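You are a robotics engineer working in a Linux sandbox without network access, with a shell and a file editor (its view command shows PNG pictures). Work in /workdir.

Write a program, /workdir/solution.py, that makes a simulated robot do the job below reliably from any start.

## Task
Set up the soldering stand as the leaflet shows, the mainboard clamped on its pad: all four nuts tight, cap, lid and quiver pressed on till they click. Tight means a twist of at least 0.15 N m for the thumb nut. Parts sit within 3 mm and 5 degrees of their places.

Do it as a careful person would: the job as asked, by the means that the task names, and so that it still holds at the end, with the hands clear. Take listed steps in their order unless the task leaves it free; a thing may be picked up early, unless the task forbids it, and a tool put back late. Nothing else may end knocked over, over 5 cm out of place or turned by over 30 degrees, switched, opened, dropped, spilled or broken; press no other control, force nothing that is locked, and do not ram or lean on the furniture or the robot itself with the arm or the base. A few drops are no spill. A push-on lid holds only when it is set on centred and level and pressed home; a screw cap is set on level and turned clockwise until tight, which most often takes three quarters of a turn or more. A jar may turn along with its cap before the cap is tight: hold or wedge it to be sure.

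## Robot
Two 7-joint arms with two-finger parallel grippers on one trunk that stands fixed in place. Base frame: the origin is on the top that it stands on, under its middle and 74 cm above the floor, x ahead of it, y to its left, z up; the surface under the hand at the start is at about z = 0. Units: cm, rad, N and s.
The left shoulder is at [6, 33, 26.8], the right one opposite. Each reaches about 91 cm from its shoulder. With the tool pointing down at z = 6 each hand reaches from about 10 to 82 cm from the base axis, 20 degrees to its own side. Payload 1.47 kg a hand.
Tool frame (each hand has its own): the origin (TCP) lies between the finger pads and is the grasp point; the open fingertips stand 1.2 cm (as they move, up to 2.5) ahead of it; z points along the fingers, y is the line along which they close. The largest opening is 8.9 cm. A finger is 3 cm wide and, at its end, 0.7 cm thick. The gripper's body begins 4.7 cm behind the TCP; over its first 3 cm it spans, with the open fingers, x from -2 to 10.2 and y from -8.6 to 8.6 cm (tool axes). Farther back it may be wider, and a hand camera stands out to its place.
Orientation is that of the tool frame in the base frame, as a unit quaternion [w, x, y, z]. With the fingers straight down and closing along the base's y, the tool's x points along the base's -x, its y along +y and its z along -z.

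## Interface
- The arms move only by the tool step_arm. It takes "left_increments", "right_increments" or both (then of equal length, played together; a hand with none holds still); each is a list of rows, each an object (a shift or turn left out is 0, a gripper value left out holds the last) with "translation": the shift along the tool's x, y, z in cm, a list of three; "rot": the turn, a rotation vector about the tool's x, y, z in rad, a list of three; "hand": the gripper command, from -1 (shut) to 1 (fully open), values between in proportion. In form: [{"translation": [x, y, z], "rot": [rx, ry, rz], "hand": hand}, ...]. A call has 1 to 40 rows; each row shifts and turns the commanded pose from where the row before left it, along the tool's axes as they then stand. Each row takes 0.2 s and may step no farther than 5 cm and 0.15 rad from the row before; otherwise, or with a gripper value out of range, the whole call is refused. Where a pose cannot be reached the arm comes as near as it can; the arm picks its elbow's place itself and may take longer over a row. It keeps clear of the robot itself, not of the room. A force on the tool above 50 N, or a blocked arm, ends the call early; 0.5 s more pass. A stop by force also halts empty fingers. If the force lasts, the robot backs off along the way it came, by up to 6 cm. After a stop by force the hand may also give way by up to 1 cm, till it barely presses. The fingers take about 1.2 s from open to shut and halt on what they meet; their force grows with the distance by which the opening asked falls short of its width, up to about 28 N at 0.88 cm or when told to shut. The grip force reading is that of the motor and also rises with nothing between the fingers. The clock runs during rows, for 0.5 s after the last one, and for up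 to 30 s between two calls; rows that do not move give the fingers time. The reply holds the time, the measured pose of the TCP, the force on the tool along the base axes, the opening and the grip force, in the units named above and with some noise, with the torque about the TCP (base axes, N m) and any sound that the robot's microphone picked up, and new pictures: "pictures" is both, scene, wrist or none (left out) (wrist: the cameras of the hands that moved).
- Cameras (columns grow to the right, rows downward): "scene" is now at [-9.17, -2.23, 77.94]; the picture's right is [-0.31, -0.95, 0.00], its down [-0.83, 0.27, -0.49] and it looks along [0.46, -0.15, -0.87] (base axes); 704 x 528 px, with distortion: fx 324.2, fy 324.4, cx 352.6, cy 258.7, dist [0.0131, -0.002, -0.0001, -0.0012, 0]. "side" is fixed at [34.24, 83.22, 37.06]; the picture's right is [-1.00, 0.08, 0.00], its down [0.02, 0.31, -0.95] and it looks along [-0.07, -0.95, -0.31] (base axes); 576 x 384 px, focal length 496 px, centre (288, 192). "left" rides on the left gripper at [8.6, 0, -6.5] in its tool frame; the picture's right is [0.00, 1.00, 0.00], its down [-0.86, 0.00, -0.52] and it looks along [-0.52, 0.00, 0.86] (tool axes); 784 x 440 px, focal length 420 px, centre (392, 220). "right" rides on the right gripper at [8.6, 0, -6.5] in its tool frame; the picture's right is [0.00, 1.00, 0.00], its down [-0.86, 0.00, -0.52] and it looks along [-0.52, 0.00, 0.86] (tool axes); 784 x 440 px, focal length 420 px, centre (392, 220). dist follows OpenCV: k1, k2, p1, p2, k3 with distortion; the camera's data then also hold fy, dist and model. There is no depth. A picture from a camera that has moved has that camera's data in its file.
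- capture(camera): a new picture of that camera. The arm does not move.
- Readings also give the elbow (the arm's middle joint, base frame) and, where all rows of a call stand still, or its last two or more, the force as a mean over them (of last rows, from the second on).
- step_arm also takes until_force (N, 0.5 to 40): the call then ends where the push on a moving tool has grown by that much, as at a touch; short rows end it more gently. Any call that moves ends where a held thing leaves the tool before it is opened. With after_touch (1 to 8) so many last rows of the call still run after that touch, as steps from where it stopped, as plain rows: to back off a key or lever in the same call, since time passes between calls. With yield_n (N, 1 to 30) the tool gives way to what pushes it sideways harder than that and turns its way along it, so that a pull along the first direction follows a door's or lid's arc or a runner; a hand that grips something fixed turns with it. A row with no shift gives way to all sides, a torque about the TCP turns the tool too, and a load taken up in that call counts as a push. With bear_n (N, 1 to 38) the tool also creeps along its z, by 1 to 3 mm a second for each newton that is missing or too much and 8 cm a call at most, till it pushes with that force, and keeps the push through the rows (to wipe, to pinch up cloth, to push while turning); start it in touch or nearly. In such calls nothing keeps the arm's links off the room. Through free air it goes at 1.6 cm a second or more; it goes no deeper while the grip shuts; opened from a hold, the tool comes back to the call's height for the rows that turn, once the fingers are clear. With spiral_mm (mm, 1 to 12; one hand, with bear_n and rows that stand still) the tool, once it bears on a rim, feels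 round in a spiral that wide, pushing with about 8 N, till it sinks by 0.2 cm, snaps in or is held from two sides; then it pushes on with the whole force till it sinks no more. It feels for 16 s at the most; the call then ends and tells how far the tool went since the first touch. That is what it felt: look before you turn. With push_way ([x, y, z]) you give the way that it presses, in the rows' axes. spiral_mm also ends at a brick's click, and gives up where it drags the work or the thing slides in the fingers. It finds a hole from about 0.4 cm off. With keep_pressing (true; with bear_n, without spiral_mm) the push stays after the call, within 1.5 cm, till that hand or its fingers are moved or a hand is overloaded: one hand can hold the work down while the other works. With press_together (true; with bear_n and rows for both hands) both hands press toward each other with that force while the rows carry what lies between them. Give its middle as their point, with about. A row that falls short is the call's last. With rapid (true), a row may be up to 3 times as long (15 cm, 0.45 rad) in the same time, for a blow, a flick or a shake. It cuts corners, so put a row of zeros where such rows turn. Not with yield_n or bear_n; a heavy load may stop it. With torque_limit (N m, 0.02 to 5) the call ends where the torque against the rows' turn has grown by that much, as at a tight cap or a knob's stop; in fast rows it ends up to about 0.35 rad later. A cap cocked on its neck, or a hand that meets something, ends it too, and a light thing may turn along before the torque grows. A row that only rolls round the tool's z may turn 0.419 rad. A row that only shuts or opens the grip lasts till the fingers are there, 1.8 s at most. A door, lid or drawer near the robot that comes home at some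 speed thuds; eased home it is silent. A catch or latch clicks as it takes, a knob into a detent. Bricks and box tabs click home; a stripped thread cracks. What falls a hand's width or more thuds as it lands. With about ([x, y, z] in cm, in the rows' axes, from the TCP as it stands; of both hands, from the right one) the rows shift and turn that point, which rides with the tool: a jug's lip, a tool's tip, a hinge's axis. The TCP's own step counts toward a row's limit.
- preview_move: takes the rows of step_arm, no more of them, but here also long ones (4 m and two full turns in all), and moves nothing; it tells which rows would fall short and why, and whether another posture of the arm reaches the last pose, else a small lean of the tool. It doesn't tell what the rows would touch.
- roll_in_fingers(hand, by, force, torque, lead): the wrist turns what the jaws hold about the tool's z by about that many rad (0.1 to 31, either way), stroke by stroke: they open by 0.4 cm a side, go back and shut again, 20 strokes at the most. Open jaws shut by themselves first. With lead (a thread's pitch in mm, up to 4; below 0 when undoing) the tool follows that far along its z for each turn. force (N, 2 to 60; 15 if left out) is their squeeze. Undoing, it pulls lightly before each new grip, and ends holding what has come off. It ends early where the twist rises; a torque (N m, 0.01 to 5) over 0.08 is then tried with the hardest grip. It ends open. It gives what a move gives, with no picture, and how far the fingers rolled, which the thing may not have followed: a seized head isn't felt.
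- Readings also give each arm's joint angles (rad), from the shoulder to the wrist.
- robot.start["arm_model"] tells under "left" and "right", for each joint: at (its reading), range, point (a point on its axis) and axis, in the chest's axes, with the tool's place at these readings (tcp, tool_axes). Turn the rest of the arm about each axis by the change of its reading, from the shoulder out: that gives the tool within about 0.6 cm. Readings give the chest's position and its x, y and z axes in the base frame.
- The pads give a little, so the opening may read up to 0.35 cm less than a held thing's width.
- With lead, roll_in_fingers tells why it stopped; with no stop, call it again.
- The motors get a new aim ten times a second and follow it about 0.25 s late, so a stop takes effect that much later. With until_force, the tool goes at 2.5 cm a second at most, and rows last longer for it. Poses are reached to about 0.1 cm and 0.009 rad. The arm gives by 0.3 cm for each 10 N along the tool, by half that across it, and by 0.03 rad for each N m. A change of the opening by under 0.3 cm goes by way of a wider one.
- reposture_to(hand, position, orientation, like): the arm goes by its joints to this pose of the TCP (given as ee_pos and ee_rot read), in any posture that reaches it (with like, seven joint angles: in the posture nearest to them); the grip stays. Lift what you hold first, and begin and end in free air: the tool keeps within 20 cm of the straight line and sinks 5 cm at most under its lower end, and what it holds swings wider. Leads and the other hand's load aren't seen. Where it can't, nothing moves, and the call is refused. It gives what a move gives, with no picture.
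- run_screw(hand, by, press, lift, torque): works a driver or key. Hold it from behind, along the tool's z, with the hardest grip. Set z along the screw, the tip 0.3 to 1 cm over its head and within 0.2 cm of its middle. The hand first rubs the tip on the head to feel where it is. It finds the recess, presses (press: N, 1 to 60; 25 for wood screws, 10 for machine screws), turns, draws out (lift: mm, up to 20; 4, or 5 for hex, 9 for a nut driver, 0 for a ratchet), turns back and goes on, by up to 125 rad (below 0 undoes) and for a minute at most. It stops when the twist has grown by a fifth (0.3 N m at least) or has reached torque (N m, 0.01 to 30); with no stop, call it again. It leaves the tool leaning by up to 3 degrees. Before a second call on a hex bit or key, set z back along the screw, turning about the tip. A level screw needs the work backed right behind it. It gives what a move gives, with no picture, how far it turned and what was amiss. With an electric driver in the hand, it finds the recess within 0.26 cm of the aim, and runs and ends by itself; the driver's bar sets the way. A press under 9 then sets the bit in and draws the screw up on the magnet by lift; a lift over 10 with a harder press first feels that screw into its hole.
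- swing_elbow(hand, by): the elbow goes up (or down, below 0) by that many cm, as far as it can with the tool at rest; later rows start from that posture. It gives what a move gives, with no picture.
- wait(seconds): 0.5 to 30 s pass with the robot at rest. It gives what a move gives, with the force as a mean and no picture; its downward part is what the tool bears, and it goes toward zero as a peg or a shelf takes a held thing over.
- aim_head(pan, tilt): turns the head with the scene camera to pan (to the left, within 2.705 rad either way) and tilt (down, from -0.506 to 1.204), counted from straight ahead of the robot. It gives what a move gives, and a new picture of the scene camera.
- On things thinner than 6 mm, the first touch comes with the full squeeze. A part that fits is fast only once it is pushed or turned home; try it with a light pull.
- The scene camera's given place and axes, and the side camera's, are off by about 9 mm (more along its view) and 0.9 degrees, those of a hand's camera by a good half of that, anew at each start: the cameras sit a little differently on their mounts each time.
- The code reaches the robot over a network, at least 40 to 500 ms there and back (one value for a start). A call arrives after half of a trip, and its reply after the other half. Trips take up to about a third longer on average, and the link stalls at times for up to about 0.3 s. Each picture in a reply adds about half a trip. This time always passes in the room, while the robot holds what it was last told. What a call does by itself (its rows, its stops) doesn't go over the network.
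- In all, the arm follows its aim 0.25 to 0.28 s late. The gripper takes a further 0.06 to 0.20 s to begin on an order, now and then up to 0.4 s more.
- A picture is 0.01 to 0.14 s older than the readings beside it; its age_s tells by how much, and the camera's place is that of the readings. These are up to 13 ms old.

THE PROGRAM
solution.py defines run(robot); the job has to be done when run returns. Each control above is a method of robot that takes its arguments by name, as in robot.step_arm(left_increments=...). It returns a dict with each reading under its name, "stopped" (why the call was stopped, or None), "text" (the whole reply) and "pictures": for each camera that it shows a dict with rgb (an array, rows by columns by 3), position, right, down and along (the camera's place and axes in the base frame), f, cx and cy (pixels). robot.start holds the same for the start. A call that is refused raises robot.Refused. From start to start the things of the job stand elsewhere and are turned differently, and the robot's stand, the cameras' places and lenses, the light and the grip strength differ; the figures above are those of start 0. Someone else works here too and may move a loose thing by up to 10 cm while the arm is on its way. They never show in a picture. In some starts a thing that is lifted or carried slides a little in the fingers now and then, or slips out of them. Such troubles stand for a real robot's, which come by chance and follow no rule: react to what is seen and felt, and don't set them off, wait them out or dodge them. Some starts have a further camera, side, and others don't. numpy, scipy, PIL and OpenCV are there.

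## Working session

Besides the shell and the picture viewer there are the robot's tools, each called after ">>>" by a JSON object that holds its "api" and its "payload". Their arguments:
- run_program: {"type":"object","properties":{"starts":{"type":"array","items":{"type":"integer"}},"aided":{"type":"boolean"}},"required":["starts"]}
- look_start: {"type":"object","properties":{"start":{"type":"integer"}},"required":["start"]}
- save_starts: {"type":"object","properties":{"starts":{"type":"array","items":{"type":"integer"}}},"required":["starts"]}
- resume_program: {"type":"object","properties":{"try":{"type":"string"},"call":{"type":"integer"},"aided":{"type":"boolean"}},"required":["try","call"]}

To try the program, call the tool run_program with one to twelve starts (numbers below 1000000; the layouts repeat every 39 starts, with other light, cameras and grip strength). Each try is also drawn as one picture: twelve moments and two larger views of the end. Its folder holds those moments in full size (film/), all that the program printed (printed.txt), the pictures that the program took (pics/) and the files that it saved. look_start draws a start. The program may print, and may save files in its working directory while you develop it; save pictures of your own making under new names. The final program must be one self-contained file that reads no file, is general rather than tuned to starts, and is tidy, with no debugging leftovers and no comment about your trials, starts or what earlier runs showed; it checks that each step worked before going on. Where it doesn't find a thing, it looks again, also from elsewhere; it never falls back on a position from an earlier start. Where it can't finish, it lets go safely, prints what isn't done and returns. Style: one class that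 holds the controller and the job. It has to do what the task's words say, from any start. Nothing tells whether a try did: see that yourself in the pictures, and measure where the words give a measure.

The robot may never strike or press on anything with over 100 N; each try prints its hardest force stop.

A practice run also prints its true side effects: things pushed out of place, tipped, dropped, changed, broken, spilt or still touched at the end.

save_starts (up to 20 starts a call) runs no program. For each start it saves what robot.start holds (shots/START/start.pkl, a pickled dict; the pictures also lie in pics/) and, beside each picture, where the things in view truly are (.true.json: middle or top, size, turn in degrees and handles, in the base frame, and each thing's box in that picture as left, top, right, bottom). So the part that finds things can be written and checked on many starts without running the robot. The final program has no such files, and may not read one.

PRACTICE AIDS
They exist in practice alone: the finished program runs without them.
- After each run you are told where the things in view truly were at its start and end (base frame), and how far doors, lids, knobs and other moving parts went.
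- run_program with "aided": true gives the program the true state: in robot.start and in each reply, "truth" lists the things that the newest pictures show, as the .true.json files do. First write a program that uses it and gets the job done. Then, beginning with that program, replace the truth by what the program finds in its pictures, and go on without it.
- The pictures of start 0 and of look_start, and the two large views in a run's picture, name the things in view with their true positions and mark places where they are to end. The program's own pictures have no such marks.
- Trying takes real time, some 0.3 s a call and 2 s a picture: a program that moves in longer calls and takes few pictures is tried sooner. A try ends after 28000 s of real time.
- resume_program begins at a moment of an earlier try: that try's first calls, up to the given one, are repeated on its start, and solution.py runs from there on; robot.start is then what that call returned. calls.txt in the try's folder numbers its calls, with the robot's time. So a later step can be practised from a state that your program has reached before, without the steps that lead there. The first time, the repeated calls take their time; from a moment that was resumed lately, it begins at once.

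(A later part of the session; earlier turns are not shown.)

>>> {"api": "run_program", "payload": {"starts": [1,2,4,5]}}

```text
start 1: the program ran to its end; ended at 36 s after 60 calls; force stops 0; side effects: none; picture: runs/012_start1/film.png
truly, at the start (base frame, cm): soldering stand base middle [33.3, -2.0, 2.4], turned -90.0 degrees; small heat pad middle [27.6, 42.9, 0.5], turned 148.0 degrees; customer mainboard middle [27.6, 20.7, 1.5], turned -90.0 degrees; black spacer middle [47.3, 2.3, 0.5], turned 14.0 degrees; black spacer middle [50.7, -1.2, 0.5], turned 64.0 degrees; black spacer middle [13.9, 7.4, 0.5], turned -171.0 degrees; black spacer middle [19.1, 30.7, 0.5], turned -11.0 degrees; clamp bar middle [44.2, 25.5, 1.6], turned 0.0 degrees; clamp bar middle [48.8, 25.5, 1.6], turned 0.0 degrees; large solder reel middle [47.7, -13.4, 1.4], turned -116.0 degrees; sealed rosin tin middle [12.2, -23.4, 0.9], turned -112.0 degrees; brass wool pot middle [22.9, -22.7, 1.9], turned -76.0 degrees; tip wiper middle [57.5, -31.8, 0.7], turned 56.0 degrees; cordless iron middle [36.7, -37.3, 2.1], turned -90.0 degrees; thumb nut middle [33.4, 19.6, 1.2], turned -60.0 degrees; thumb nut middle [27.9, 31.5, 1.2], turned 161.0 degrees
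truly, at the end (base frame, cm): soldering stand base middle [33.3, -2.0, 2.4], turned -90.0 degrees; small heat pad middle [27.6, 42.9, 0.5], turned 148.0 degrees; customer mainboard middle [27.6, 20.7, 1.5], turned -90.0 degrees; black spacer middle [47.3, 2.3, 0.5], turned 14.0 degrees; black spacer middle [50.7, -1.2, 0.5], turned 64.0 degrees; black spacer middle [13.9, 7.4, 0.5], turned -171.0 degrees; black spacer middle [19.1, 30.7, 0.5], turned -11.0 degrees; clamp bar middle [44.2, 25.5, 1.6], turned 0.0 degrees; clamp bar middle [48.8, 25.5, 1.6], turned 0.0 degrees; large solder reel middle [47.7, -13.4, 1.4], turned -116.0 degrees; sealed rosin tin middle [12.2, -23.4, 0.9], turned -112.0 degrees; brass wool pot middle [22.9, -22.7, 1.9], turned -76.0 degrees; tip wiper middle [57.5, -31.8, 0.7], turned 56.0 degrees; cordless iron middle [36.7, -37.3, 2.1], turned -90.0 degrees; thumb nut middle [33.4, 19.6, 1.2], turned -60.0 degrees; thumb nut middle [27.9, 31.5, 1.2], turned 161.0 degrees

start 2: the program ran to its end; ended at 95 s after 119 calls; force stops 0; side effects: none; picture: runs/012_start2/film.png
truly, at the start (base frame, cm): soldering stand base middle [28.3, -17.0, 2.4], turned -90.0 degrees; small heat pad middle [15.3, 22.8, 0.8], turned -88.0 degrees; customer mainboard middle [11.9, 5.4, 1.5], turned -93.0 degrees; black spacer middle [14.6, -15.4, 0.5], turned -134.0 degrees; black spacer middle [48.0, 17.2, 0.5], turned -95.0 degrees; black spacer middle [44.1, -13.3, 0.5], turned 81.0 degrees; black spacer middle [38.8, -10.7, 0.5], turned -24.0 degrees; clamp bar middle [28.8, 9.4, 1.6], turned -3.0 degrees; clamp bar middle [33.4, 9.1, 1.6], turned -3.0 degrees; large solder reel middle [27.8, -64.4, 1.4],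 turned 68.0 degrees; sealed rosin tin middle [44.0, -38.4, 1.4], turned 66.0 degrees; brass wool pot middle [28.5, -42.9, 1.9], turned 177.0 degrees; tip wiper middle [17.8, -35.2, 1.1], turned -170.0 degrees; cordless iron middle [31.7, -52.3, 2.1], turned -90.0 degrees; thumb nut middle [40.2, 11.8, 0.7], turned 165.0 degrees; thumb nut middle [32.9, 23.2, 0.7], turned 20.0 degrees
truly, at the end (base frame, cm): soldering stand base middle [28.3, -17.0, 2.4], turned -90.0 degrees; small heat pad middle [15.3, 22.8, 0.8], turned -88.0 degrees; customer mainboard middle [11.9, 5.4, 1.5], turned -93.0 degrees; black spacer middle [14.6, -15.4, 0.5], turned -134.0 degrees; black spacer middle [48.0, 17.2, 0.5], turned -95.0 degrees; black spacer middle [44.1, -13.3, 0.5], turned 81.0 degrees; black spacer middle [38.8, -10.7, 0.5], turned -24.0 degrees; clamp bar middle [28.8, 9.4, 1.6], turned -3.0 degrees; clamp bar middle [33.4, 9.1, 1.6], turned -3.0 degrees; large solder reel middle [27.8, -64.4, 1.4], turned 68.0 degrees; sealed rosin tin middle [44.0, -38.4, 1.4], turned 66.0 degrees; brass wool pot middle [28.5, -42.9, 1.9], turned 177.0 degrees; tip wiper middle [17.8, -35.2, 1.1], turned -170.0 degrees; cordless iron middle [31.7, -52.3, 2.1], turned -90.0 degrees; thumb nut middle [40.2, 11.8, 0.7], turned 165.0 degrees; thumb nut middle [32.9, 23.2, 0.7], turned 20.0 degrees

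start 4: the program ran to its end; ended at 50 s after 116 calls; force stops 0; side effects: none; picture: runs/012_start4/film.png
truly, at the start (base frame, cm): soldering stand base middle [29.8, -27.3, 2.4], turned -95.0 degrees; small heat pad middle [44.3, 12.3, 0.9], turned -140.0 degrees; customer mainboard middle [22.6, -4.3, 1.5], turned -90.0 degrees; black spacer middle [17.8, -16.7, 0.5], turned 138.0 degrees; black spacer middle [43.8, -16.8, 0.5], turned -123.0 degrees; black spacer middle [42.9, -24.3, 0.5], turned -137.0 degrees; black spacer middle [44.7, -41.0, 0.5], turned -15.0 degrees; clamp bar middle [39.2, 0.5, 1.6], turned 0.0 degrees; clamp bar middle [43.8, 0.5, 1.6], turned 0.0 degrees; large solder reel middle [18.9, -50.2, 1.9], turned 165.0 degrees; sealed rosin tin middle [30.8, -49.7, 1.4], turned -171.0 degrees; brass wool pot middle [55.5, -56.0, 1.4], turned 22.0 degrees; tip wiper middle [31.0, -70.2, 0.7], turned -41.0 degrees; cordless iron middle [31.7, -62.3, 2.1], turned -90.0 degrees; thumb nut middle [31.8, 1.0, 1.2], turned -23.0 degrees; thumb nut middle [38.6, -8.1, 1.2], turned -7.0 degrees
truly, at the end (base frame, cm): soldering stand base middle [29.8, -27.3, 2.4], turned -95.0 degrees; small heat pad middle [44.3, 12.3, 0.9], turned -140.0 degrees; customer mainboard middle [22.6, -4.3, 1.5], turned -90.0 degrees; black spacer middle [17.8, -16.7, 0.5], turned 138.0 degrees; black spacer middle [43.8, -16.8, 0.5], turned -123.0 degrees; black spacer middle [42.9, -24.3, 0.5], turned -137.0 degrees; clamp bar middle [39.2, 0.5, 1.6], turned 0.0 degrees; clamp bar middle [43.8, 0.5, 1.6], turned 0.0 degrees; large solder reel middle [18.9, -50.2, 1.9], turned 165.0 degrees; sealed rosin tin middle [30.8,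 -49.7, 1.4], turned -171.0 degrees; brass wool pot middle [55.5, -56.0, 1.4], turned 22.0 degrees; tip wiper middle [31.0, -70.2, 0.7], turned -41.0 degrees; cordless iron middle [31.7, -62.3, 2.1], turned -90.0 degrees; thumb nut middle [31.8, 1.0, 1.2], turned -23.0 degrees; thumb nut middle [38.6, -8.1, 1.2], turned -7.0 degrees; thumb nut middle [25.0, 14.5, 0.7], turned -19.0 degrees

start 5: the program ran to its end; ended at 30 s after 60 calls; force stops 0; side effects: none; picture: runs/012_start5/film.png
truly, at the start (base frame, cm): soldering stand base middle [32.4, -1.7, 2.4], turned -88.0 degrees; small heat pad middle [57.0, 29.6, 0.5], turned 108.0 degrees; customer mainboard middle [27.6, 20.7, 1.5], turned -90.0 degrees; black spacer middle [21.4, -1.2, 0.5], turned 32.0 degrees; black spacer middle [43.2, 4.5, 0.5], turned 107.0 degrees; black spacer middle [52.8, 39.4, 0.5], turned -96.0 degrees; black spacer middle [43.1, -6.4, 0.5], turned -100.0 degrees; clamp bar middle [44.2, 25.5, 1.6], turned 0.0 degrees; clamp bar middle [48.8, 25.5, 1.6], turned 0.0 degrees; large solder reel middle [28.1, -21.3, 1.9], turned -68.0 degrees; sealed rosin tin middle [29.5, -30.8, 1.4], turned 5.0 degrees; brass wool pot middle [12.7, 0.3, 1.4], turned 69.0 degrees; tip wiper middle [45.5, -15.3, 0.7], turned 105.0 degrees; cordless iron middle [36.7, -37.3, 2.1], turned -90.0 degrees; thumb nut middle [40.3, 38.4, 0.7], turned 9.0 degrees; thumb nut middle [26.5, 40.9, 0.7], turned 170.0 degrees
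truly, at the end (base frame, cm): soldering stand base middle [32.4, -1.7, 2.4], turned -88.0 degrees; small heat pad middle [57.0, 29.6, 0.5], turned 108.0 degrees; customer mainboard middle [27.6, 20.7, 1.5], turned -90.0 degrees; black spacer middle [21.4, -1.2, 0.5], turned 32.0 degrees; black spacer middle [43.2, 4.5, 0.5], turned 107.0 degrees; black spacer middle [52.8, 39.4, 0.5], turned -96.0 degrees; black spacer middle [43.1, -6.4, 0.5], turned -100.0 degrees; clamp bar middle [44.2, 25.5, 1.6], turned 0.0 degrees; clamp bar middle [48.8, 25.5, 1.6], turned 0.0 degrees; large solder reel middle [28.1, -21.3, 1.9], turned -68.0 degrees; sealed rosin tin middle [29.5, -30.8, 1.4], turned 5.0 degrees; brass wool pot middle [12.7, 0.3, 1.4], turned 69.0 degrees; tip wiper middle [45.5, -15.3, 0.7], turned 105.0 degrees; cordless iron middle [36.7, -37.3, 2.1], turned -90.0 degrees; thumb nut middle [40.3, 38.4, 0.7], turned 9.0 degrees; thumb nut middle [26.5, 40.9, 0.7], turned 170.0 degrees
```

```bash
cd /workdir; ls -la src tools; wc -l src/*
```

```text
src:
total 112
drwxr-xr-x 2 agent agent  4096 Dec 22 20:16 .
drwxr-xr-x 9 agent agent  4096 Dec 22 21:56 ..
-rw-r--r-- 1 agent agent  3848 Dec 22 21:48 00_head.py
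-rw-r--r-- 1 agent agent 17131 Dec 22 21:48 10_parts.py
-rw-r--r-- 1 agent agent 17873 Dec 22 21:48 20_motion.py
-rw-r--r-- 1 agent agent 19936 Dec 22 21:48 30_vision.py
-rw-r--r-- 1 agent agent 11387 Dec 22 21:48 40_survey.py
-rw-r--r-- 1 agent agent  8048 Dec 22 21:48 50_plan.py
-rw-r--r-- 1 agent agent 15302 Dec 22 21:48 60_handle.py
-rw-r--r-- 1 agent agent  3578 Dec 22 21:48 90_dev.py

tools:
total 1368
drwxr-xr-x 2 agent agent   4096 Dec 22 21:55 .
drwxr-xr-x 9 agent agent   4096 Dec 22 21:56 ..
-rw-r--r-- 1 agent agent   3183 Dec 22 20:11 bundle.py
-rw-r--r-- 1 agent agent    563 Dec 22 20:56 chk.py
-rw-r--r-- 1 agent agent    765 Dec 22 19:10 col.py
-rw-r--r-- 1 agent agent   1620 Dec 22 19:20 col2.py
-rw-r--r-- 1 agent agent   7538 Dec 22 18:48 fit0.py
-rw-r--r-- 1 agent agent   1127 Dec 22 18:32 geo.py
-rw-r--r-- 1 agent agent    553 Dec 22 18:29 lst.py
-rw-r--r-- 1 agent agent    243 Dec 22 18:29 lst2.py
-rw-r--r-- 1 agent agent   1541 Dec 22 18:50 m2.py
-rw-r--r-- 1 agent agent   1648 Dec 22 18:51 m3.py
-rw-r--r-- 1 agent agent   1814 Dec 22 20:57 m4.py
-rw-r--r-- 1 agent agent   1348 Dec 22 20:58 m5.py
-rw-r--r-- 1 agent agent   1604 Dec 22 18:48 m_base.py
-rw-r--r-- 1 agent agent   1229 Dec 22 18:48 m_base2.py
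-rw-r--r-- 1 agent agent   3384 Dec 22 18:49 m_parts.py
-rw-r--r-- 1 agent agent    927 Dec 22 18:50 m_parts_lib.py
-rw-r--r-- 1 agent agent    634 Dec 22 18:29 mont.py
-rw-r--r-- 1 agent agent    836 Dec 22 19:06 ortho.py
-rw-r--r-- 1 agent agent    986 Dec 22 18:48 qbase.pkl
-rw-r--r-- 1 agent agent   1103 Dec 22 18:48 qbase2.pkl
-rw-r--r-- 1 agent agent   1042 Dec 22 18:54 room0.py
-rw-r--r-- 1 agent agent    185 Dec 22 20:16 starts.py
-rw-r--r-- 1 agent agent 103038 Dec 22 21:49 stock_13.pkl
-rw-r--r-- 1 agent agent 103038 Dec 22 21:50 stock_15.pkl
-rw-r--r-- 1 agent agent 102122 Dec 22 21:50 stock_20.pkl
-rw-r--r-- 1 agent agent 103038 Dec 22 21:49 stock_21.pkl
-rw-r--r-- 1 agent agent 103038 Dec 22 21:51 stock_25.pkl
-rw-r--r-- 1 agent agent 101893 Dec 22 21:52 stock_27.pkl
-rw-r--r-- 1 agent agent 102580 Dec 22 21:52 stock_28.pkl
-rw-r--r-- 1 agent agent 102580 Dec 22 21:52 stock_29.pkl
-rw-r--r-- 1 agent agent 103038 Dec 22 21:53 stock_30.pkl
-rw-r--r-- 1 agent agent 102580 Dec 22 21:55 stock_32.pkl
-rw-r--r-- 1 agent agent 103038 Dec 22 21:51 stock_7.pkl
-rw-r--r-- 1 agent agent 103038 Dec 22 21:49 stock_8.pkl
-rw-r--r-- 1 agent agent    608 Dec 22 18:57 t_ik.py
-rw-r--r-- 1 agent agent    837 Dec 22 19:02 t_ik2.py
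-rw-r--r-- 1 agent agent   1962 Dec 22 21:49 t_plan.py
-rw-r--r-- 1 agent agent    730 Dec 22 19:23 t_q.py
-rw-r--r-- 1 agent agent   1006 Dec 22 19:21 t_surv.py
-rw-r--r-- 1 agent agent   2938 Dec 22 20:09 vis.py
-rw-r--r-- 1 agent agent    473 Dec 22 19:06 z1.py
  119 src/00_head.py
  295 src/10_parts.py
  362 src/20_motion.py
  326 src/30_vision.py
  213 src/40_survey.py
  136 src/50_plan.py
  285 src/60_handle.py
   55 src/90_dev.py
 1791 total
```

```bash
cd /workdir; cat src/00_head.py src/10_parts.py
```

```text
"""Set up the soldering stand as its leaflet shows.

The head camera measures the room; the hand cameras find the parts by colour
and fit solid models to their edges.  Lengths are cm, angles rad, forces N, and
poses are 4 x 4 matrices in the robot's base frame unless said otherwise.
"""
from collections import namedtuple
from itertools import product
from types import SimpleNamespace

import cv2
import numpy as np
from scipy import ndimage
from scipy.spatial.transform import Rotation

ARMS = ("left", "right")
UP = np.array([0.0, 0.0, 1.0])


def frame(position=(0, 0, 0), turn=(0, 0, 0)):
    """Pose from a position and a rotation vector."""
    pose = np.eye(4)
    pose[:3, :3] = cv2.Rodrigues(np.array(turn, float))[0]
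    pose[:3, 3] = position
    return pose


def inverse(pose):
    out = np.eye(4)
    out[:3, :3] = pose[:3, :3].T
    out[:3, 3] = -pose[:3, :3].T @ pose[:3, 3]
    return out


def carry(pose, points):
    return np.asarray(points, float) @ pose[:3, :3].T + pose[:3, 3]


def shifted(pose, shift):
    return frame(shift) @ pose


def turn_of(pose):
    return Rotation.from_matrix(pose[:3, :3]).as_rotvec()


def unit(vector):
    return vector / (np.linalg.norm(vector, axis=-1, keepdims=True) + 1e-12)


def wrap(angle):
    return (angle + np.pi) % (2 * np.pi) - np.pi


def tilt_of(pose):
    return np.arccos(np.clip(pose[2, 2], -1, 1))


def yaw_of(pose):
    return np.arctan2(pose[1, 0] - pose[0, 1], pose[0, 0] + pose[1, 1])


def laid_flat(pose, height):
    return frame((*pose[:2, 3], height), UP * yaw_of(pose))


def spins(count):
    """So many even turns about z."""
    return np.array([frame(turn=2 * np.pi * k / count * UP) for k in range(count)])


def hand_down(position, yaw, lean=0.0):
    """Tool pose with the fingers down; a positive lean lifts the camera's side."""
    return frame(position, (0, 0, yaw)) @ frame(turn=(0, np.pi + lean, 0))


def fingertip(width):
    """How far the fingertips stand ahead of the TCP at this opening."""
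    return np.sqrt(5.5 ** 2 - (width / 2 - 0.8) ** 2) - 2.98


# ---------------------------------------------------------------- the robot

OPEN = 8.88
CAMERA_LEAN = np.arctan2(0.5167, 0.8562)
CAMERA_MOUNT = (frame((8.62, 0, -6.55), (0, -CAMERA_LEAN, 0))
                @ frame(turn=(0, 0, np.pi / 2)))
REST = (0.0, -0.5, 0.0, 1.65, 0.0, 2.0)
SWIVELS = (0.0, 0.5, -0.5, 1.0, -1.0)

# Balls (x, y, z, radius) that cover the links.  Those of the arm are given by
# link for the upright arm, from the shoulder; those of the hand in tool axes.
LINK_BALLS = {
    2: [(0, 0, 12, 7.5), (0, 0, 21, 7.0)],
    3: [(5.25, 0, 29.3, 9.5)],
    4: [(-1, 0, 37, 7.5), (-2.5, 0, 46, 5.5), (-2.5, 0, 55, 6.0)],
    5: [(-2.5, 0, 63.6, 7.5)],
    6: [(-10.1, 0, 64, 5.5), (-10.1, 0, 71, 4.5)],
}
HAND_BALLS = np.array([
    (0, 0, -13, 4.3), (0, 0, -8.5, 3.8), (0, 6.3, -6, 2.4), (0, -6.3, -6, 2.4),
    (0, 3.5, -7.5, 2.5), (0, -3.5, -7.5, 2.5), (8.6, 0, -7, 2.5), (5.5, 0, -10, 2.5),
    (0, 4.5, -2.5, 1.8), (0, -4.5, -2.5, 1.8)], float)
# Upright capsules (from, to, radius): the two arm bases and the head's column.
COLUMNS = [((6, 33, 0), (6, 33, 20), 5.3), ((6, 33, 24), (6, 33, 27), 7.5),
           ((6, -33, 0), (6, -33, 20), 5.3), ((6, -33, 24), (6, -33, 27), 7.5),
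           ((0, 0, 0), (0, 0, 8), 7.0), ((0, 0, 10), (-14, 0, 75), 3.5)]
# The robot keeps so much farther from its own columns than the balls need.
SELF_MARGIN = 2.4
# An easel leans back by this much for each cm of its height.
EASEL_SLOPE, EASEL_HEIGHT = 0.46, 32.0

BENCH_WIDTH = 116.0
SWEEPS = (0.0, -11.0, 9.0)
HOVER = 4.5
LIKELY, SURE = 0.4, 0.56
# A model is compared with a picture on so many cells each way, and slid across it by so many.
CELLS, SLIDE = 20, 9
FLOOR = np.stack(np.meshgrid(np.arange(-8, 100, 0.5), np.arange(-110, 110, 0.5), [0.0], indexing="ij"), -1)[:, :, 0]

# ------------------------------------------------------------- solid models

SOLID = np.dtype([("pose", float, (4, 4)), ("height", float), ("round", bool), ("half", float, 2),
                  ("hole", float, 2), ("paint", "U6"), ("skip", "U5"), ("shade", float, 2)])
NOTHING = np.zeros(0, SOLID)


def solid(x, y, bottom, top, half, hole=0.0, paint="", skip="", shade=0, pose=np.eye(4)):
    """An upright tube (half is a radius) or box (half is a pair), maybe with a hole through it.

    skip names the edges that do not show: T, B and S for top, bottom and sides,
    t and b for those of the hole.  shade is 1 where the solid is lighter than what
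    is around it and -1 where it is darker; a second figure tells the same of its hole.
    """
    return np.array([(pose @ frame((x, y, bottom)), top - bottom, np.ndim(half) == 0,
                      half, hole, paint, skip, shade)], SOLID)


def placed(solids, pose):
    out = solids.copy()
    out["pose"] = pose @ solids["pose"]
    return out


def joined(groups):
    return np.concatenate([NOTHING, *groups])


def ray_hits(solids, eye, rays, shrink=0.0):
    """How far along each ray each solid is met (solids by rays); inf for a miss."""
    turns = solids["pose"][:, :3, :3]
    start = (eye - solids["pose"][:, None, :3, 3]) @ turns
    (x, y, z), (u, v, w) = np.moveaxis(start, -1, 0), np.moveaxis(rays @ turns + 1e-9, -1, 0)
    flat = u * u + v * v
    nearest = -(x * u + y * v) / flat

    def span(half):
        a, b = half[:, :1], half[:, 1:]
        square = nearest ** 2 - (x * x + y * y - a * a) / flat
        chord = np.sign(square) * np.sqrt(np.abs(square))
        across, along = np.abs(a / u), np.abs(b / v)
        return (np.where(solids["round"][:, None], nearest - chord, np.maximum(-x / u - across, -y / v - along)),
                np.where(solids["round"][:, None], nearest + chord, np.minimum(across - x / u, along - y / v)))

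    low, high = (shrink - z) / w, (solids["height"][:, None] - shrink - z) / w
    enter, leave = span(solids["half"] - shrink)
    enter, leave = np.maximum(enter, np.minimum(low, high)), np.minimum(leave, np.maximum(low, high))
    opens, closes = span(solids["hole"] + shrink)
    enter = np.where((solids["hole"][:, :1] > 0) & (opens <= enter) & (enter < closes), closes, enter)
    return np.where((enter < leave) & (leave > 0), enter, np.inf)


def distance_to(solids, points):
    """Signed distance of each point from the nearest of the solids."""
    local = (points.reshape(-1, 3) - solids["pose"][:, None, :3, 3]) @ solids["pose"][:, :3, :3]
    x, y, z = np.abs(np.moveaxis(local, -1, 0) - np.outer(UP, solids["height"] / 2)[..., None])

    def corner(a, b):
        return np.hypot(np.maximum(a, 0), np.maximum(b, 0)) + np.minimum(np.maximum(a, b), 0)

    side = np.where(solids["round"][:, None], np.hypot(x, y) - solids["half"][:, :1],
                    corner(x - solids["half"][:, :1], y - solids["half"][:, 1:]))
    return corner(side, z - solids["height"][:, None] / 2).min(0, initial=99.0).reshape(points.shape[:-1])


def rims(solids, spacing, every=False):
    """Points on the edges of solids, each with its edge's way and its way to the darker side."""
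    found = [np.zeros((0, 3, 3))]
    for one in solids:
        for half, names, darker in zip((one["half"], one["hole"]), ("TB", "tb"), one["shade"] * [1, -1]):
            if half[0] == 0:
                continue
            if one["round"]:
                count = int(np.clip(2 * np.pi * half[0] / spacing, 12, 48))
                angles = 2 * np.pi * np.arange(count) / count
                out = np.c_[np.cos(angles), np.sin(angles), 0 * angles]
                ring = out * half[0]
            else:
                reach = 1.0 if every else 0.85
                sides = [(way, share) for way in ((1, 0), (0, 1), (-1, 0), (0, -1)) for share in
                         np.linspace(-reach, reach, int(np.clip(2 * half[abs(way[0])] / spacing, 4, 30)))]
                out = np.array([(a, b, 0) for (a, b), _ in sides], float)
                ring = np.array([(a - b * s, b + a * s, 0) for (a, b), s in sides]) * [*half, 0]
            for name, level in zip(names, (one["height"], 0)):
                if every or name not in one["skip"]:
                    rows = np.stack([ring + level * UP, np.cross(UP, out), out * darker], 1)
                    found.append(carry_edges(one["pose"], rows))
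    return np.concatenate(found)


def flanks(solids, eye, spacing):
    """As rims, for the upright edges and the outlines of tubes as seen from the eye."""
    found = [np.zeros((0, 3, 3))]
    for one in solids:
        if "S" in one["skip"] or one["height"] < 0.8:
            continue
        x, y, _ = carry(inverse(one["pose"]), eye)
        if one["round"]:
            angles = np.arctan2(y, x) + np.arccos(min(1.0, one["half"][0] / np.hypot(x, y))) * np.array([-1, 1])
            feet = np.c_[np.cos(angles), np.sin(angles), 0 * angles] * one["half"][0]
        else:
            feet = np.array([(1, 1, 0), (-1, 1, 0), (-1, -1, 0), (1, -1, 0)]) * [*one["half"], 0]
        levels = one["height"] * np.linspace(0.12, 0.88, int(np.clip(one["height"] / spacing, 3, 30)))
        rows = np.zeros((len(levels), len(feet), 3, 3))
        rows[:, :, 0] = feet + levels[:, None, None] * UP
        rows[:, :, 1], rows[:, :, 2] = UP, unit(feet) * one["shade"][0] * one["round"]
        found.append(carry_edges(one["pose"], rows.reshape(-1, 3, 3)))
    return np.concatenate(found)


def outline_of(corners, level, spacing):
    """As rims, for a dark flat shape whose corners are given clockwise."""
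    corners = np.c_[corners, np.full(len(corners), level)]
    found = []
    for start, end in zip(corners, np.roll(corners, -1, axis=0)):
        count, way = int(np.linalg.norm(end - start) / spacing) + 1, unit(end - start)
        found += [(start + (k + 0.5) / count * (end - start), way, np.cross(way, UP)) for k in range(count)]
    return np.array(found)


def carry_edges(pose, edges):
    out = edges @ pose[:3, :3].T
    out[:, 0] += pose[:3, 3]
    return out


def fingers(width, margin=0.0):
    """The fingers at an opening, in tool axes."""
    tip = fingertip(width)
    return joined(solid(0, side * (width + thick) / 2, -5.0, end + margin, (1.5 + margin, thick / 2 + margin))
                  for side in (-1, 1) for thick, end in ((0.7, tip), (1.3, tip - 2.2)))


def hand_points(width):
    """Points on the fingers' ends and on the underside of the gripper's body, in tool axes."""
    tip = fingertip(width)
    ends = [(x, side * (width / 2 + out), tip - back) for x in np.linspace(-1.5, 1.5, 7) for side in (-1, 1)
            for back, thick in ((0, 0.7), (1.1, 0.7), (2.2, 1.25), (4.0, 1.4)) for out in (0, thick)]
    body = [(x, y, -4.7) for x in (-2, 0, 2) for y in np.linspace(-1, 1, 9) * (4.5 + width / 2.2)]
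    body += [(x, y, -4.7) for x in (4, 6, 8, 10.2) for y in (-2.5, 0, 2.5)]
    body += [(x, y, z) for x in (-4.3, 4.3) for y in (-2, 0, 2) for z in (-11, -14)]
    return np.array(ends + body, float)


# ---------------------------------------------------------------- the things

# A colour is told by its logarithms, counted from the mat's: red and blue against
# green, cool (blue against red), light, and glint (light against its surroundings).
SOFTNESS = dict(red=0.06, blue=0.06, cool=0.04, light=0.2, glint=0.2)
PAINTS = {
    "mat": [dict(red=(-0.1, 0.09), blue=(-0.12, 0.1), light=(-0.8, 0.5))],
    "white": [dict(red=(0.11, 0.36), blue=(-0.05, 0.24), light=(0.25, 9))],
    "slate": [dict(red=(0.07, 0.3), blue=(0.08, 0.35), cool=(-0.05, 0.2), light=(-0.8, 0.5))],
    "grey": [dict(red=(0.09, 0.26), cool=(-0.1, 0.1), light=(-0.25, 0.5))],
    "black": [dict(red=(-0.1, 0.45), blue=(-0.22, 0.3), light=(-9, -0.7)),
              dict(red=(0.1, 0.3), blue=(0.06, 0.25), light=(-9, -0.25))],
    "board": [dict(red=(-2, 0.6), blue=(0.08, 2), cool=(-0.09, 2), light=(-9, 0.4)), dict(light=(-9, -0.4))],
    "red": [dict(red=(0.7, 9), blue=(-0.5, 0.3))],
    "orange": [dict(red=(0.38, 9), blue=(-9, -0.08))],
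    "gold": [dict(red=(0.25, 0.7), blue=(-9, -0.22)), dict(red=(0.11, 0.4), blue=(-9, 0.16), light=(0.45, 9), glint=(0.55, 9))],
    "yellow": [dict(red=(0.12, 0.43), blue=(-9, -0.55), light=(-0.4, 9))],
    "blue": [dict(red=(-9, 0.12), blue=(0.35, 9))],
    "green": [dict(red=(-9, -0.22), blue=(-9, -0.1))],
}
BASE_TOP, TRAY_TOP = 1.0, 0.5
STUDS = [(-1.5 + x, y) for x in (-2.8, 2.8) for y in (-4.0, 4.0)]
STUD_TOP = 3.25
SPINDLE, TIN_WELL, POT_WELL = (-11.035, 3.248), (-11.0, -3.8), (6.8, 3.4)
WIPER_WELL, QUIVER_WELL = (7.0, -4.0), (12.2, 3.0)
QUIVER_TUBE = frame((0, 0.59, 1.65), (np.radians(25), 0, 0))


Grip = namedtuple("Grip", "width height reaches spin leans offsets",
                  defaults=(0.0, (0, 10, -10, 20, -20, 30), (0.0, 0.7, -0.7)))
Grip.__doc__ = """How a part is held: across a width, at a height on its axis, the fingertips reaching so far
past that point; the fingers' turn about the axis, leans (degrees) and sideways offsets to choose from."""


def kind(name, solids, area, fold=0, count=1, tips=(0,), lies=0.25, grips=(), reversible=False, rack=(), drawn=()):
    """A kind of thing, made of solids in its own frame; the first bears the paint it is found by.

    area is that of this paint from above, fold how often the thing looks the same in a
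    turn about its z (0 if round), tips are the ways it may have tipped over (degrees
    about x, or about x and y), and lies is the height of the tray or rack it lies on.
    """
    solids = joined(solids)
    hull = rims(solids, 0.4, every=True)[:, 0]
    middle = carry(solids["pose"][0], UP * solids["height"][0] / 2)
    size = np.linalg.norm(hull - middle, axis=1).max()
    spacing = np.clip(size / 12, 0.12, 0.55)
    rests = []
    for tip in tips:
        tipped = frame(turn=np.radians(np.r_[tip, 0, 0][:3]))
        step = 10 if fold or size > 5 else 360 if abs(tipped[2, 2]) > 0.99 else 24
        for yaw in np.radians(np.arange(0, 360 / max(fold, 1), step)):
            rest = frame(turn=yaw * UP) @ tipped
            rests.append(shifted(rest, -UP * carry(rest, hull)[:, 2].min()))
    same = spins(fold or 24)
    if reversible:
        same = np.concatenate([same, same @ frame(UP * hull[:, 2].max(), (np.pi, 0, 0))])
    return SimpleNamespace(name=name, solids=solids, area=area, fold=fold, count=count, lies=lies, grips=grips,
                           reversible=reversible, rack=joined(rack), hull=hull, middle=middle, size=size,
                           spacing=spacing, rests=rests, same=same, rims=np.concatenate([rims(solids, spacing), *drawn]),
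                           paints=[paint for paint in dict.fromkeys(solids["paint"]) if paint])


def wall(place, height, half, thick):
    return solid(*place, BASE_TOP, BASE_TOP + height, half, np.subtract(half, thick), "slate", "BbS", 1)


BASE = kind("base", [
    solid(0, 0, 0, BASE_TOP, (14.5, 7), paint="slate", skip="S"),
    wall((-1.5, 0), 0.25, (4.45, 3.15), 0.15), wall(TIN_WELL, 0.5, 2.3, 0.23), wall(POT_WELL, 0.5, 2.8, 0.345),
    wall(WIPER_WELL, 0.48, (2.46, 1.865), 0.165), wall(QUIVER_WELL, 0.57, (1.7, 1.7), 0.235),
    solid(*SPINDLE, BASE_TOP, 4.0, 0.83, skip="B", shade=1), solid(*SPINDLE, 4.0, 4.7, 0.43, skip="B", shade=1),
    *[solid(*stud, BASE_TOP, STUD_TOP, 0.3, skip="BT", shade=1) for stud in STUDS]], area=410, fold=1, lies=0.0)
TRAYS = [kind("tray", [solid(0, 0, 0, TRAY_TOP, (14, half), paint="white", skip="BS", shade=1)],
              area=500, fold=2, count=2, lies=0.0) for half in (9.5, 10.0)]
PAD = kind("pad", [
    solid(0, 0, 0, 0.73, (4.19, 2.9), paint="red", skip="S"),
    *[solid(x, 0, 0.73, 0.98, (0.255, 1.96), paint="red", skip="TBS") for x in (-3.52, 3.52)],
    *[solid(x, y, 0.73, 0.98, (0.85, 0.19), paint="red", skip="TBS") for x in (-2.31, 2.31) for y in (-2.6, 2.6)]],
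    area=50, fold=2, grips=[Grip(5.8, 0.6, (0.3, 0.15))])
BOARD_EDGE = [(-3.06, 2.07), (2.8, 1.97), (2.79, 2.23), (3.14, 2.23), (2.89, -1.64), (2.46, -1.8), (2.4, -2.13),
              (-1.0, -2.09), (-1.11, -1.37), (-1.68, -1.37), (-1.72, -1.85), (-2.64, -1.83), (-2.72, -1.42),
              (-3.12, -1.37), (-3.1, -0.92), (-2.96, -0.85)]
BOARD = kind("mainboard", [
    solid(0, 0, -0.22, -0.12, (2.95, 2.0), paint="board", skip="TBS"),
    solid(-0.136, -0.66, -0.12, -0.118, (0.376, 0.376), skip="BS", shade=1),
    solid(-0.6, 0.71, -0.12, 0.03, (0.556, 0.565), skip="BS"), solid(-1.92, 0.58, -0.12, 0.035, (0.655, 0.765), skip="BS"),
    solid(1.1, -1.74, -0.12, 0.21, (0.35, 0.575), skip="BS"), solid(0.79, 1.73, -0.12, 0.175, (0.6, 0.235), skip="BS")],
    area=24, fold=1, lies=1.3, grips=[Grip(4.3, -0.15, (0.5, 0.35, 0.08), spin) for spin in (0, np.pi)],
    rack=[solid(0, 0, -1.0, -0.22, (2.0, 1.2))], drawn=[outline_of(BOARD_EDGE, -0.12, 0.25)])
BAR = kind("bar", [
    solid(0, 0, 0, 0.5, (0.68, 5.0), paint="grey", skip="S"),
    *[solid(0, y, 0.48, 0.5, 0.38, skip="BS", shade=-1) for y in (-4, 4)]],
    area=14, fold=2, count=2, lies=1.3, reversible=True, grips=[Grip(1.36, 0.25, (0.45, 0.15), np.pi / 2)],
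    rack=[solid(0, y, -0.8, 0, (3.5, 0.4)) for y in (-2.1, 2.1)])
SPACER = kind("spacer", [solid(0, 0, 0, 1.045, 0.695, 0.355, "black", "b", (0, 1))],
              area=1.8, count=4, tips=(0, 90), reversible=True, grips=[Grip(1.4, 0.6, (0.35, 0.15), offsets=(0.0, 0.9, -0.9))])
NUT = kind("nut", [
    solid(0, 0, 0.4, 1.3, 1.08, 0.31, "gold", "b", (0, 1)), solid(0, 0, 0, 0.4, 0.65, 0.31, "gold", "Tt")],
    area=3.8, count=4, tips=(0, 40, 90, 180), grips=[Grip(2.16, 0.85, (0.55, 0.25), 0.0, (0,), (0.0,))])
TIN = kind("tin", [
    solid(0, 0, 1.0, 1.69, 1.87, paint="orange"), solid(0, 0, 0, 1.0, 1.81, paint="orange", skip="T"),
    solid(0, 0, 1.68, 1.692, 1.61, 0, "white", "BS", 1)], area=12, tips=(0, 90), grips=[Grip(3.74, 1.3, (0.6, 0.4))])
REEL = kind("reel", [
    solid(0, 0, 2.53, 2.68, 2.62, 0.96, "blue", "bB"), solid(0, 0, 0, 0.15, 2.62, 0.96, "blue", "tbT"),
    solid(0, 0, 0.15, 2.53, 2.27, 0.96, skip="TBtb")],
    area=22, tips=(0, 90), reversible=True, grips=[Grip(5.24, 1.6, (1.2, 0.7, 0.2))])
CAP = kind("cap", [solid(0, 0, 0, 1.19, 1.28, paint="black")],
           area=5.8, tips=(0, 90), grips=[Grip(2.56, 0.7, (0.45, 0.2))])
WIPER = kind("wiper", [solid(0, 0, 0, 1.3, (2.18, 1.585), paint="yellow")], area=15.5, fold=2,
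             grips=[Grip(3.2, 1.0, (0.35, 0.25)), Grip(4.4, 1.0, (0.35, 0.25), np.pi / 2)])
POT = kind("pot", [
    solid(0, 0, 1.9, 2.2, 1.9, paint="gold", skip="TBS"), solid(0, 0, 0, 2.1, 2.39, 1.93, skip="tb"),
    solid(0, 0, 2.1, 2.8, 2.16, 1.93, skip="Bb")], area=10, grips=[Grip(4.8, 1.5, (0.7, 0.4))])
LID = kind("lid", [
    solid(0, 0, 0, 1.0, 2.495, 2.2, "black", "tb"), solid(0, 0, 0.7, 0.75, 2.3, 1.3, "black", "TBSb"),
    solid(0, 0, 0.75, 1.0, 2.3, 1.53, "black", "TBSb")], area=19, tips=(0, 180), grips=[Grip(4.99, 0.6, (0.4, 0.2))])
QUIVER = kind("quiver", [
    solid(0, 0, 0, 1.74, (1.375, 1.375), paint="black"), solid(0, 0, -0.4, 5.6, 0.95, 0.57, skip="Bb", pose=QUIVER_TUBE)],
    area=4, fold=1, tips=(0, 79, -90, (0, 90), (0, -90)),
    grips=[Grip(1.9, 3.3, (1.1, 0.6), spin) for spin in (-np.pi / 2, np.pi / 2)]
    + [Grip(2.75, 1.3, (0.5, 0.3), spin) for spin in (0, np.pi)])
IRON = kind("iron", [
    solid(0, 0, 5.2, 16.6, 0.755, paint="green", skip="T"), solid(0, 0, 16.6, 17.2, 0.6, paint="green", skip="BS"),
    solid(0, 0, 0.9, 5.2, 0.19, skip="TB"), solid(0, 0, 0, 0.9, 0.08, skip="TBS")], area=18, tips=(90,), lies=1.35,
    grips=[Grip(1.5, 11.4, (0.6, 0.3, 0.1), 0.0, (-35, -42, -50, -60, -75, -90, 60, 75), (0.0,))],
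    rack=[solid(0, 0, z - 0.5, z + 0.5, 1.4) for z in (8.05, 14.8)])
# The order in which they are looked for: what is found hides its own pixels from the later ones.
KINDS = [BASE, TRAYS[0], PAD, REEL, WIPER, IRON, TIN, POT, BOARD, BAR, LID, CAP, NUT, SPACER, QUIVER]

Seat = namedtuple("Seat", "kind pose entry drop fix", defaults=(0.0, None))
Seat.__doc__ = """A part's place on the base: how far above it the part begins to go in, from how far
above it may be let go, and what fastens it."""
# A nut runs down its stud by so many rad, at this pitch (mm), and is tightened to this torque (N m).
NUT_RUN, NUT_PITCH, NUT_TORQUE = 38.0, 1.0, 0.25
QUIVER_SEAT = frame((*QUIVER_WELL, BASE_TOP))
SEATS = [
    Seat(PAD, frame((-1.5, 0, BASE_TOP)), 0.25, 0.05),
    Seat(BOARD, frame((-1.5, 0, 1.97)), 0.75, 0.75),
    *[Seat(SPACER, frame((*stud, BASE_TOP)), STUD_TOP - BASE_TOP, 0.9) for stud in STUDS],
    *[Seat(BAR, frame((x, 0, 2.05)), STUD_TOP - 2.05, 0.5) for x, _ in STUDS[::2]],
    *[Seat(NUT, frame((*stud, 2.55)), STUD_TOP - 2.55, fix="screw") for stud in STUDS],
    Seat(TIN, frame((*TIN_WELL, BASE_TOP)), 0.48),
    Seat(REEL, frame((*SPINDLE, BASE_TOP)), 3.7),
    Seat(CAP, frame((*SPINDLE, 4.06)), 0.65, fix="click"),
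    Seat(WIPER, frame((*WIPER_WELL, BASE_TOP)), 0.46),
    Seat(POT, frame((*POT_WELL, BASE_TOP)), 0.5),
    Seat(LID, frame((*POT_WELL, 3.21)), 0.6, fix="click"),
    Seat(QUIVER, QUIVER_SEAT, 0.6, fix="click"),
    Seat(IRON, QUIVER_SEAT @ QUIVER_TUBE @ frame((0, 0, 0.25)), 5.35, 0.3),
]
```

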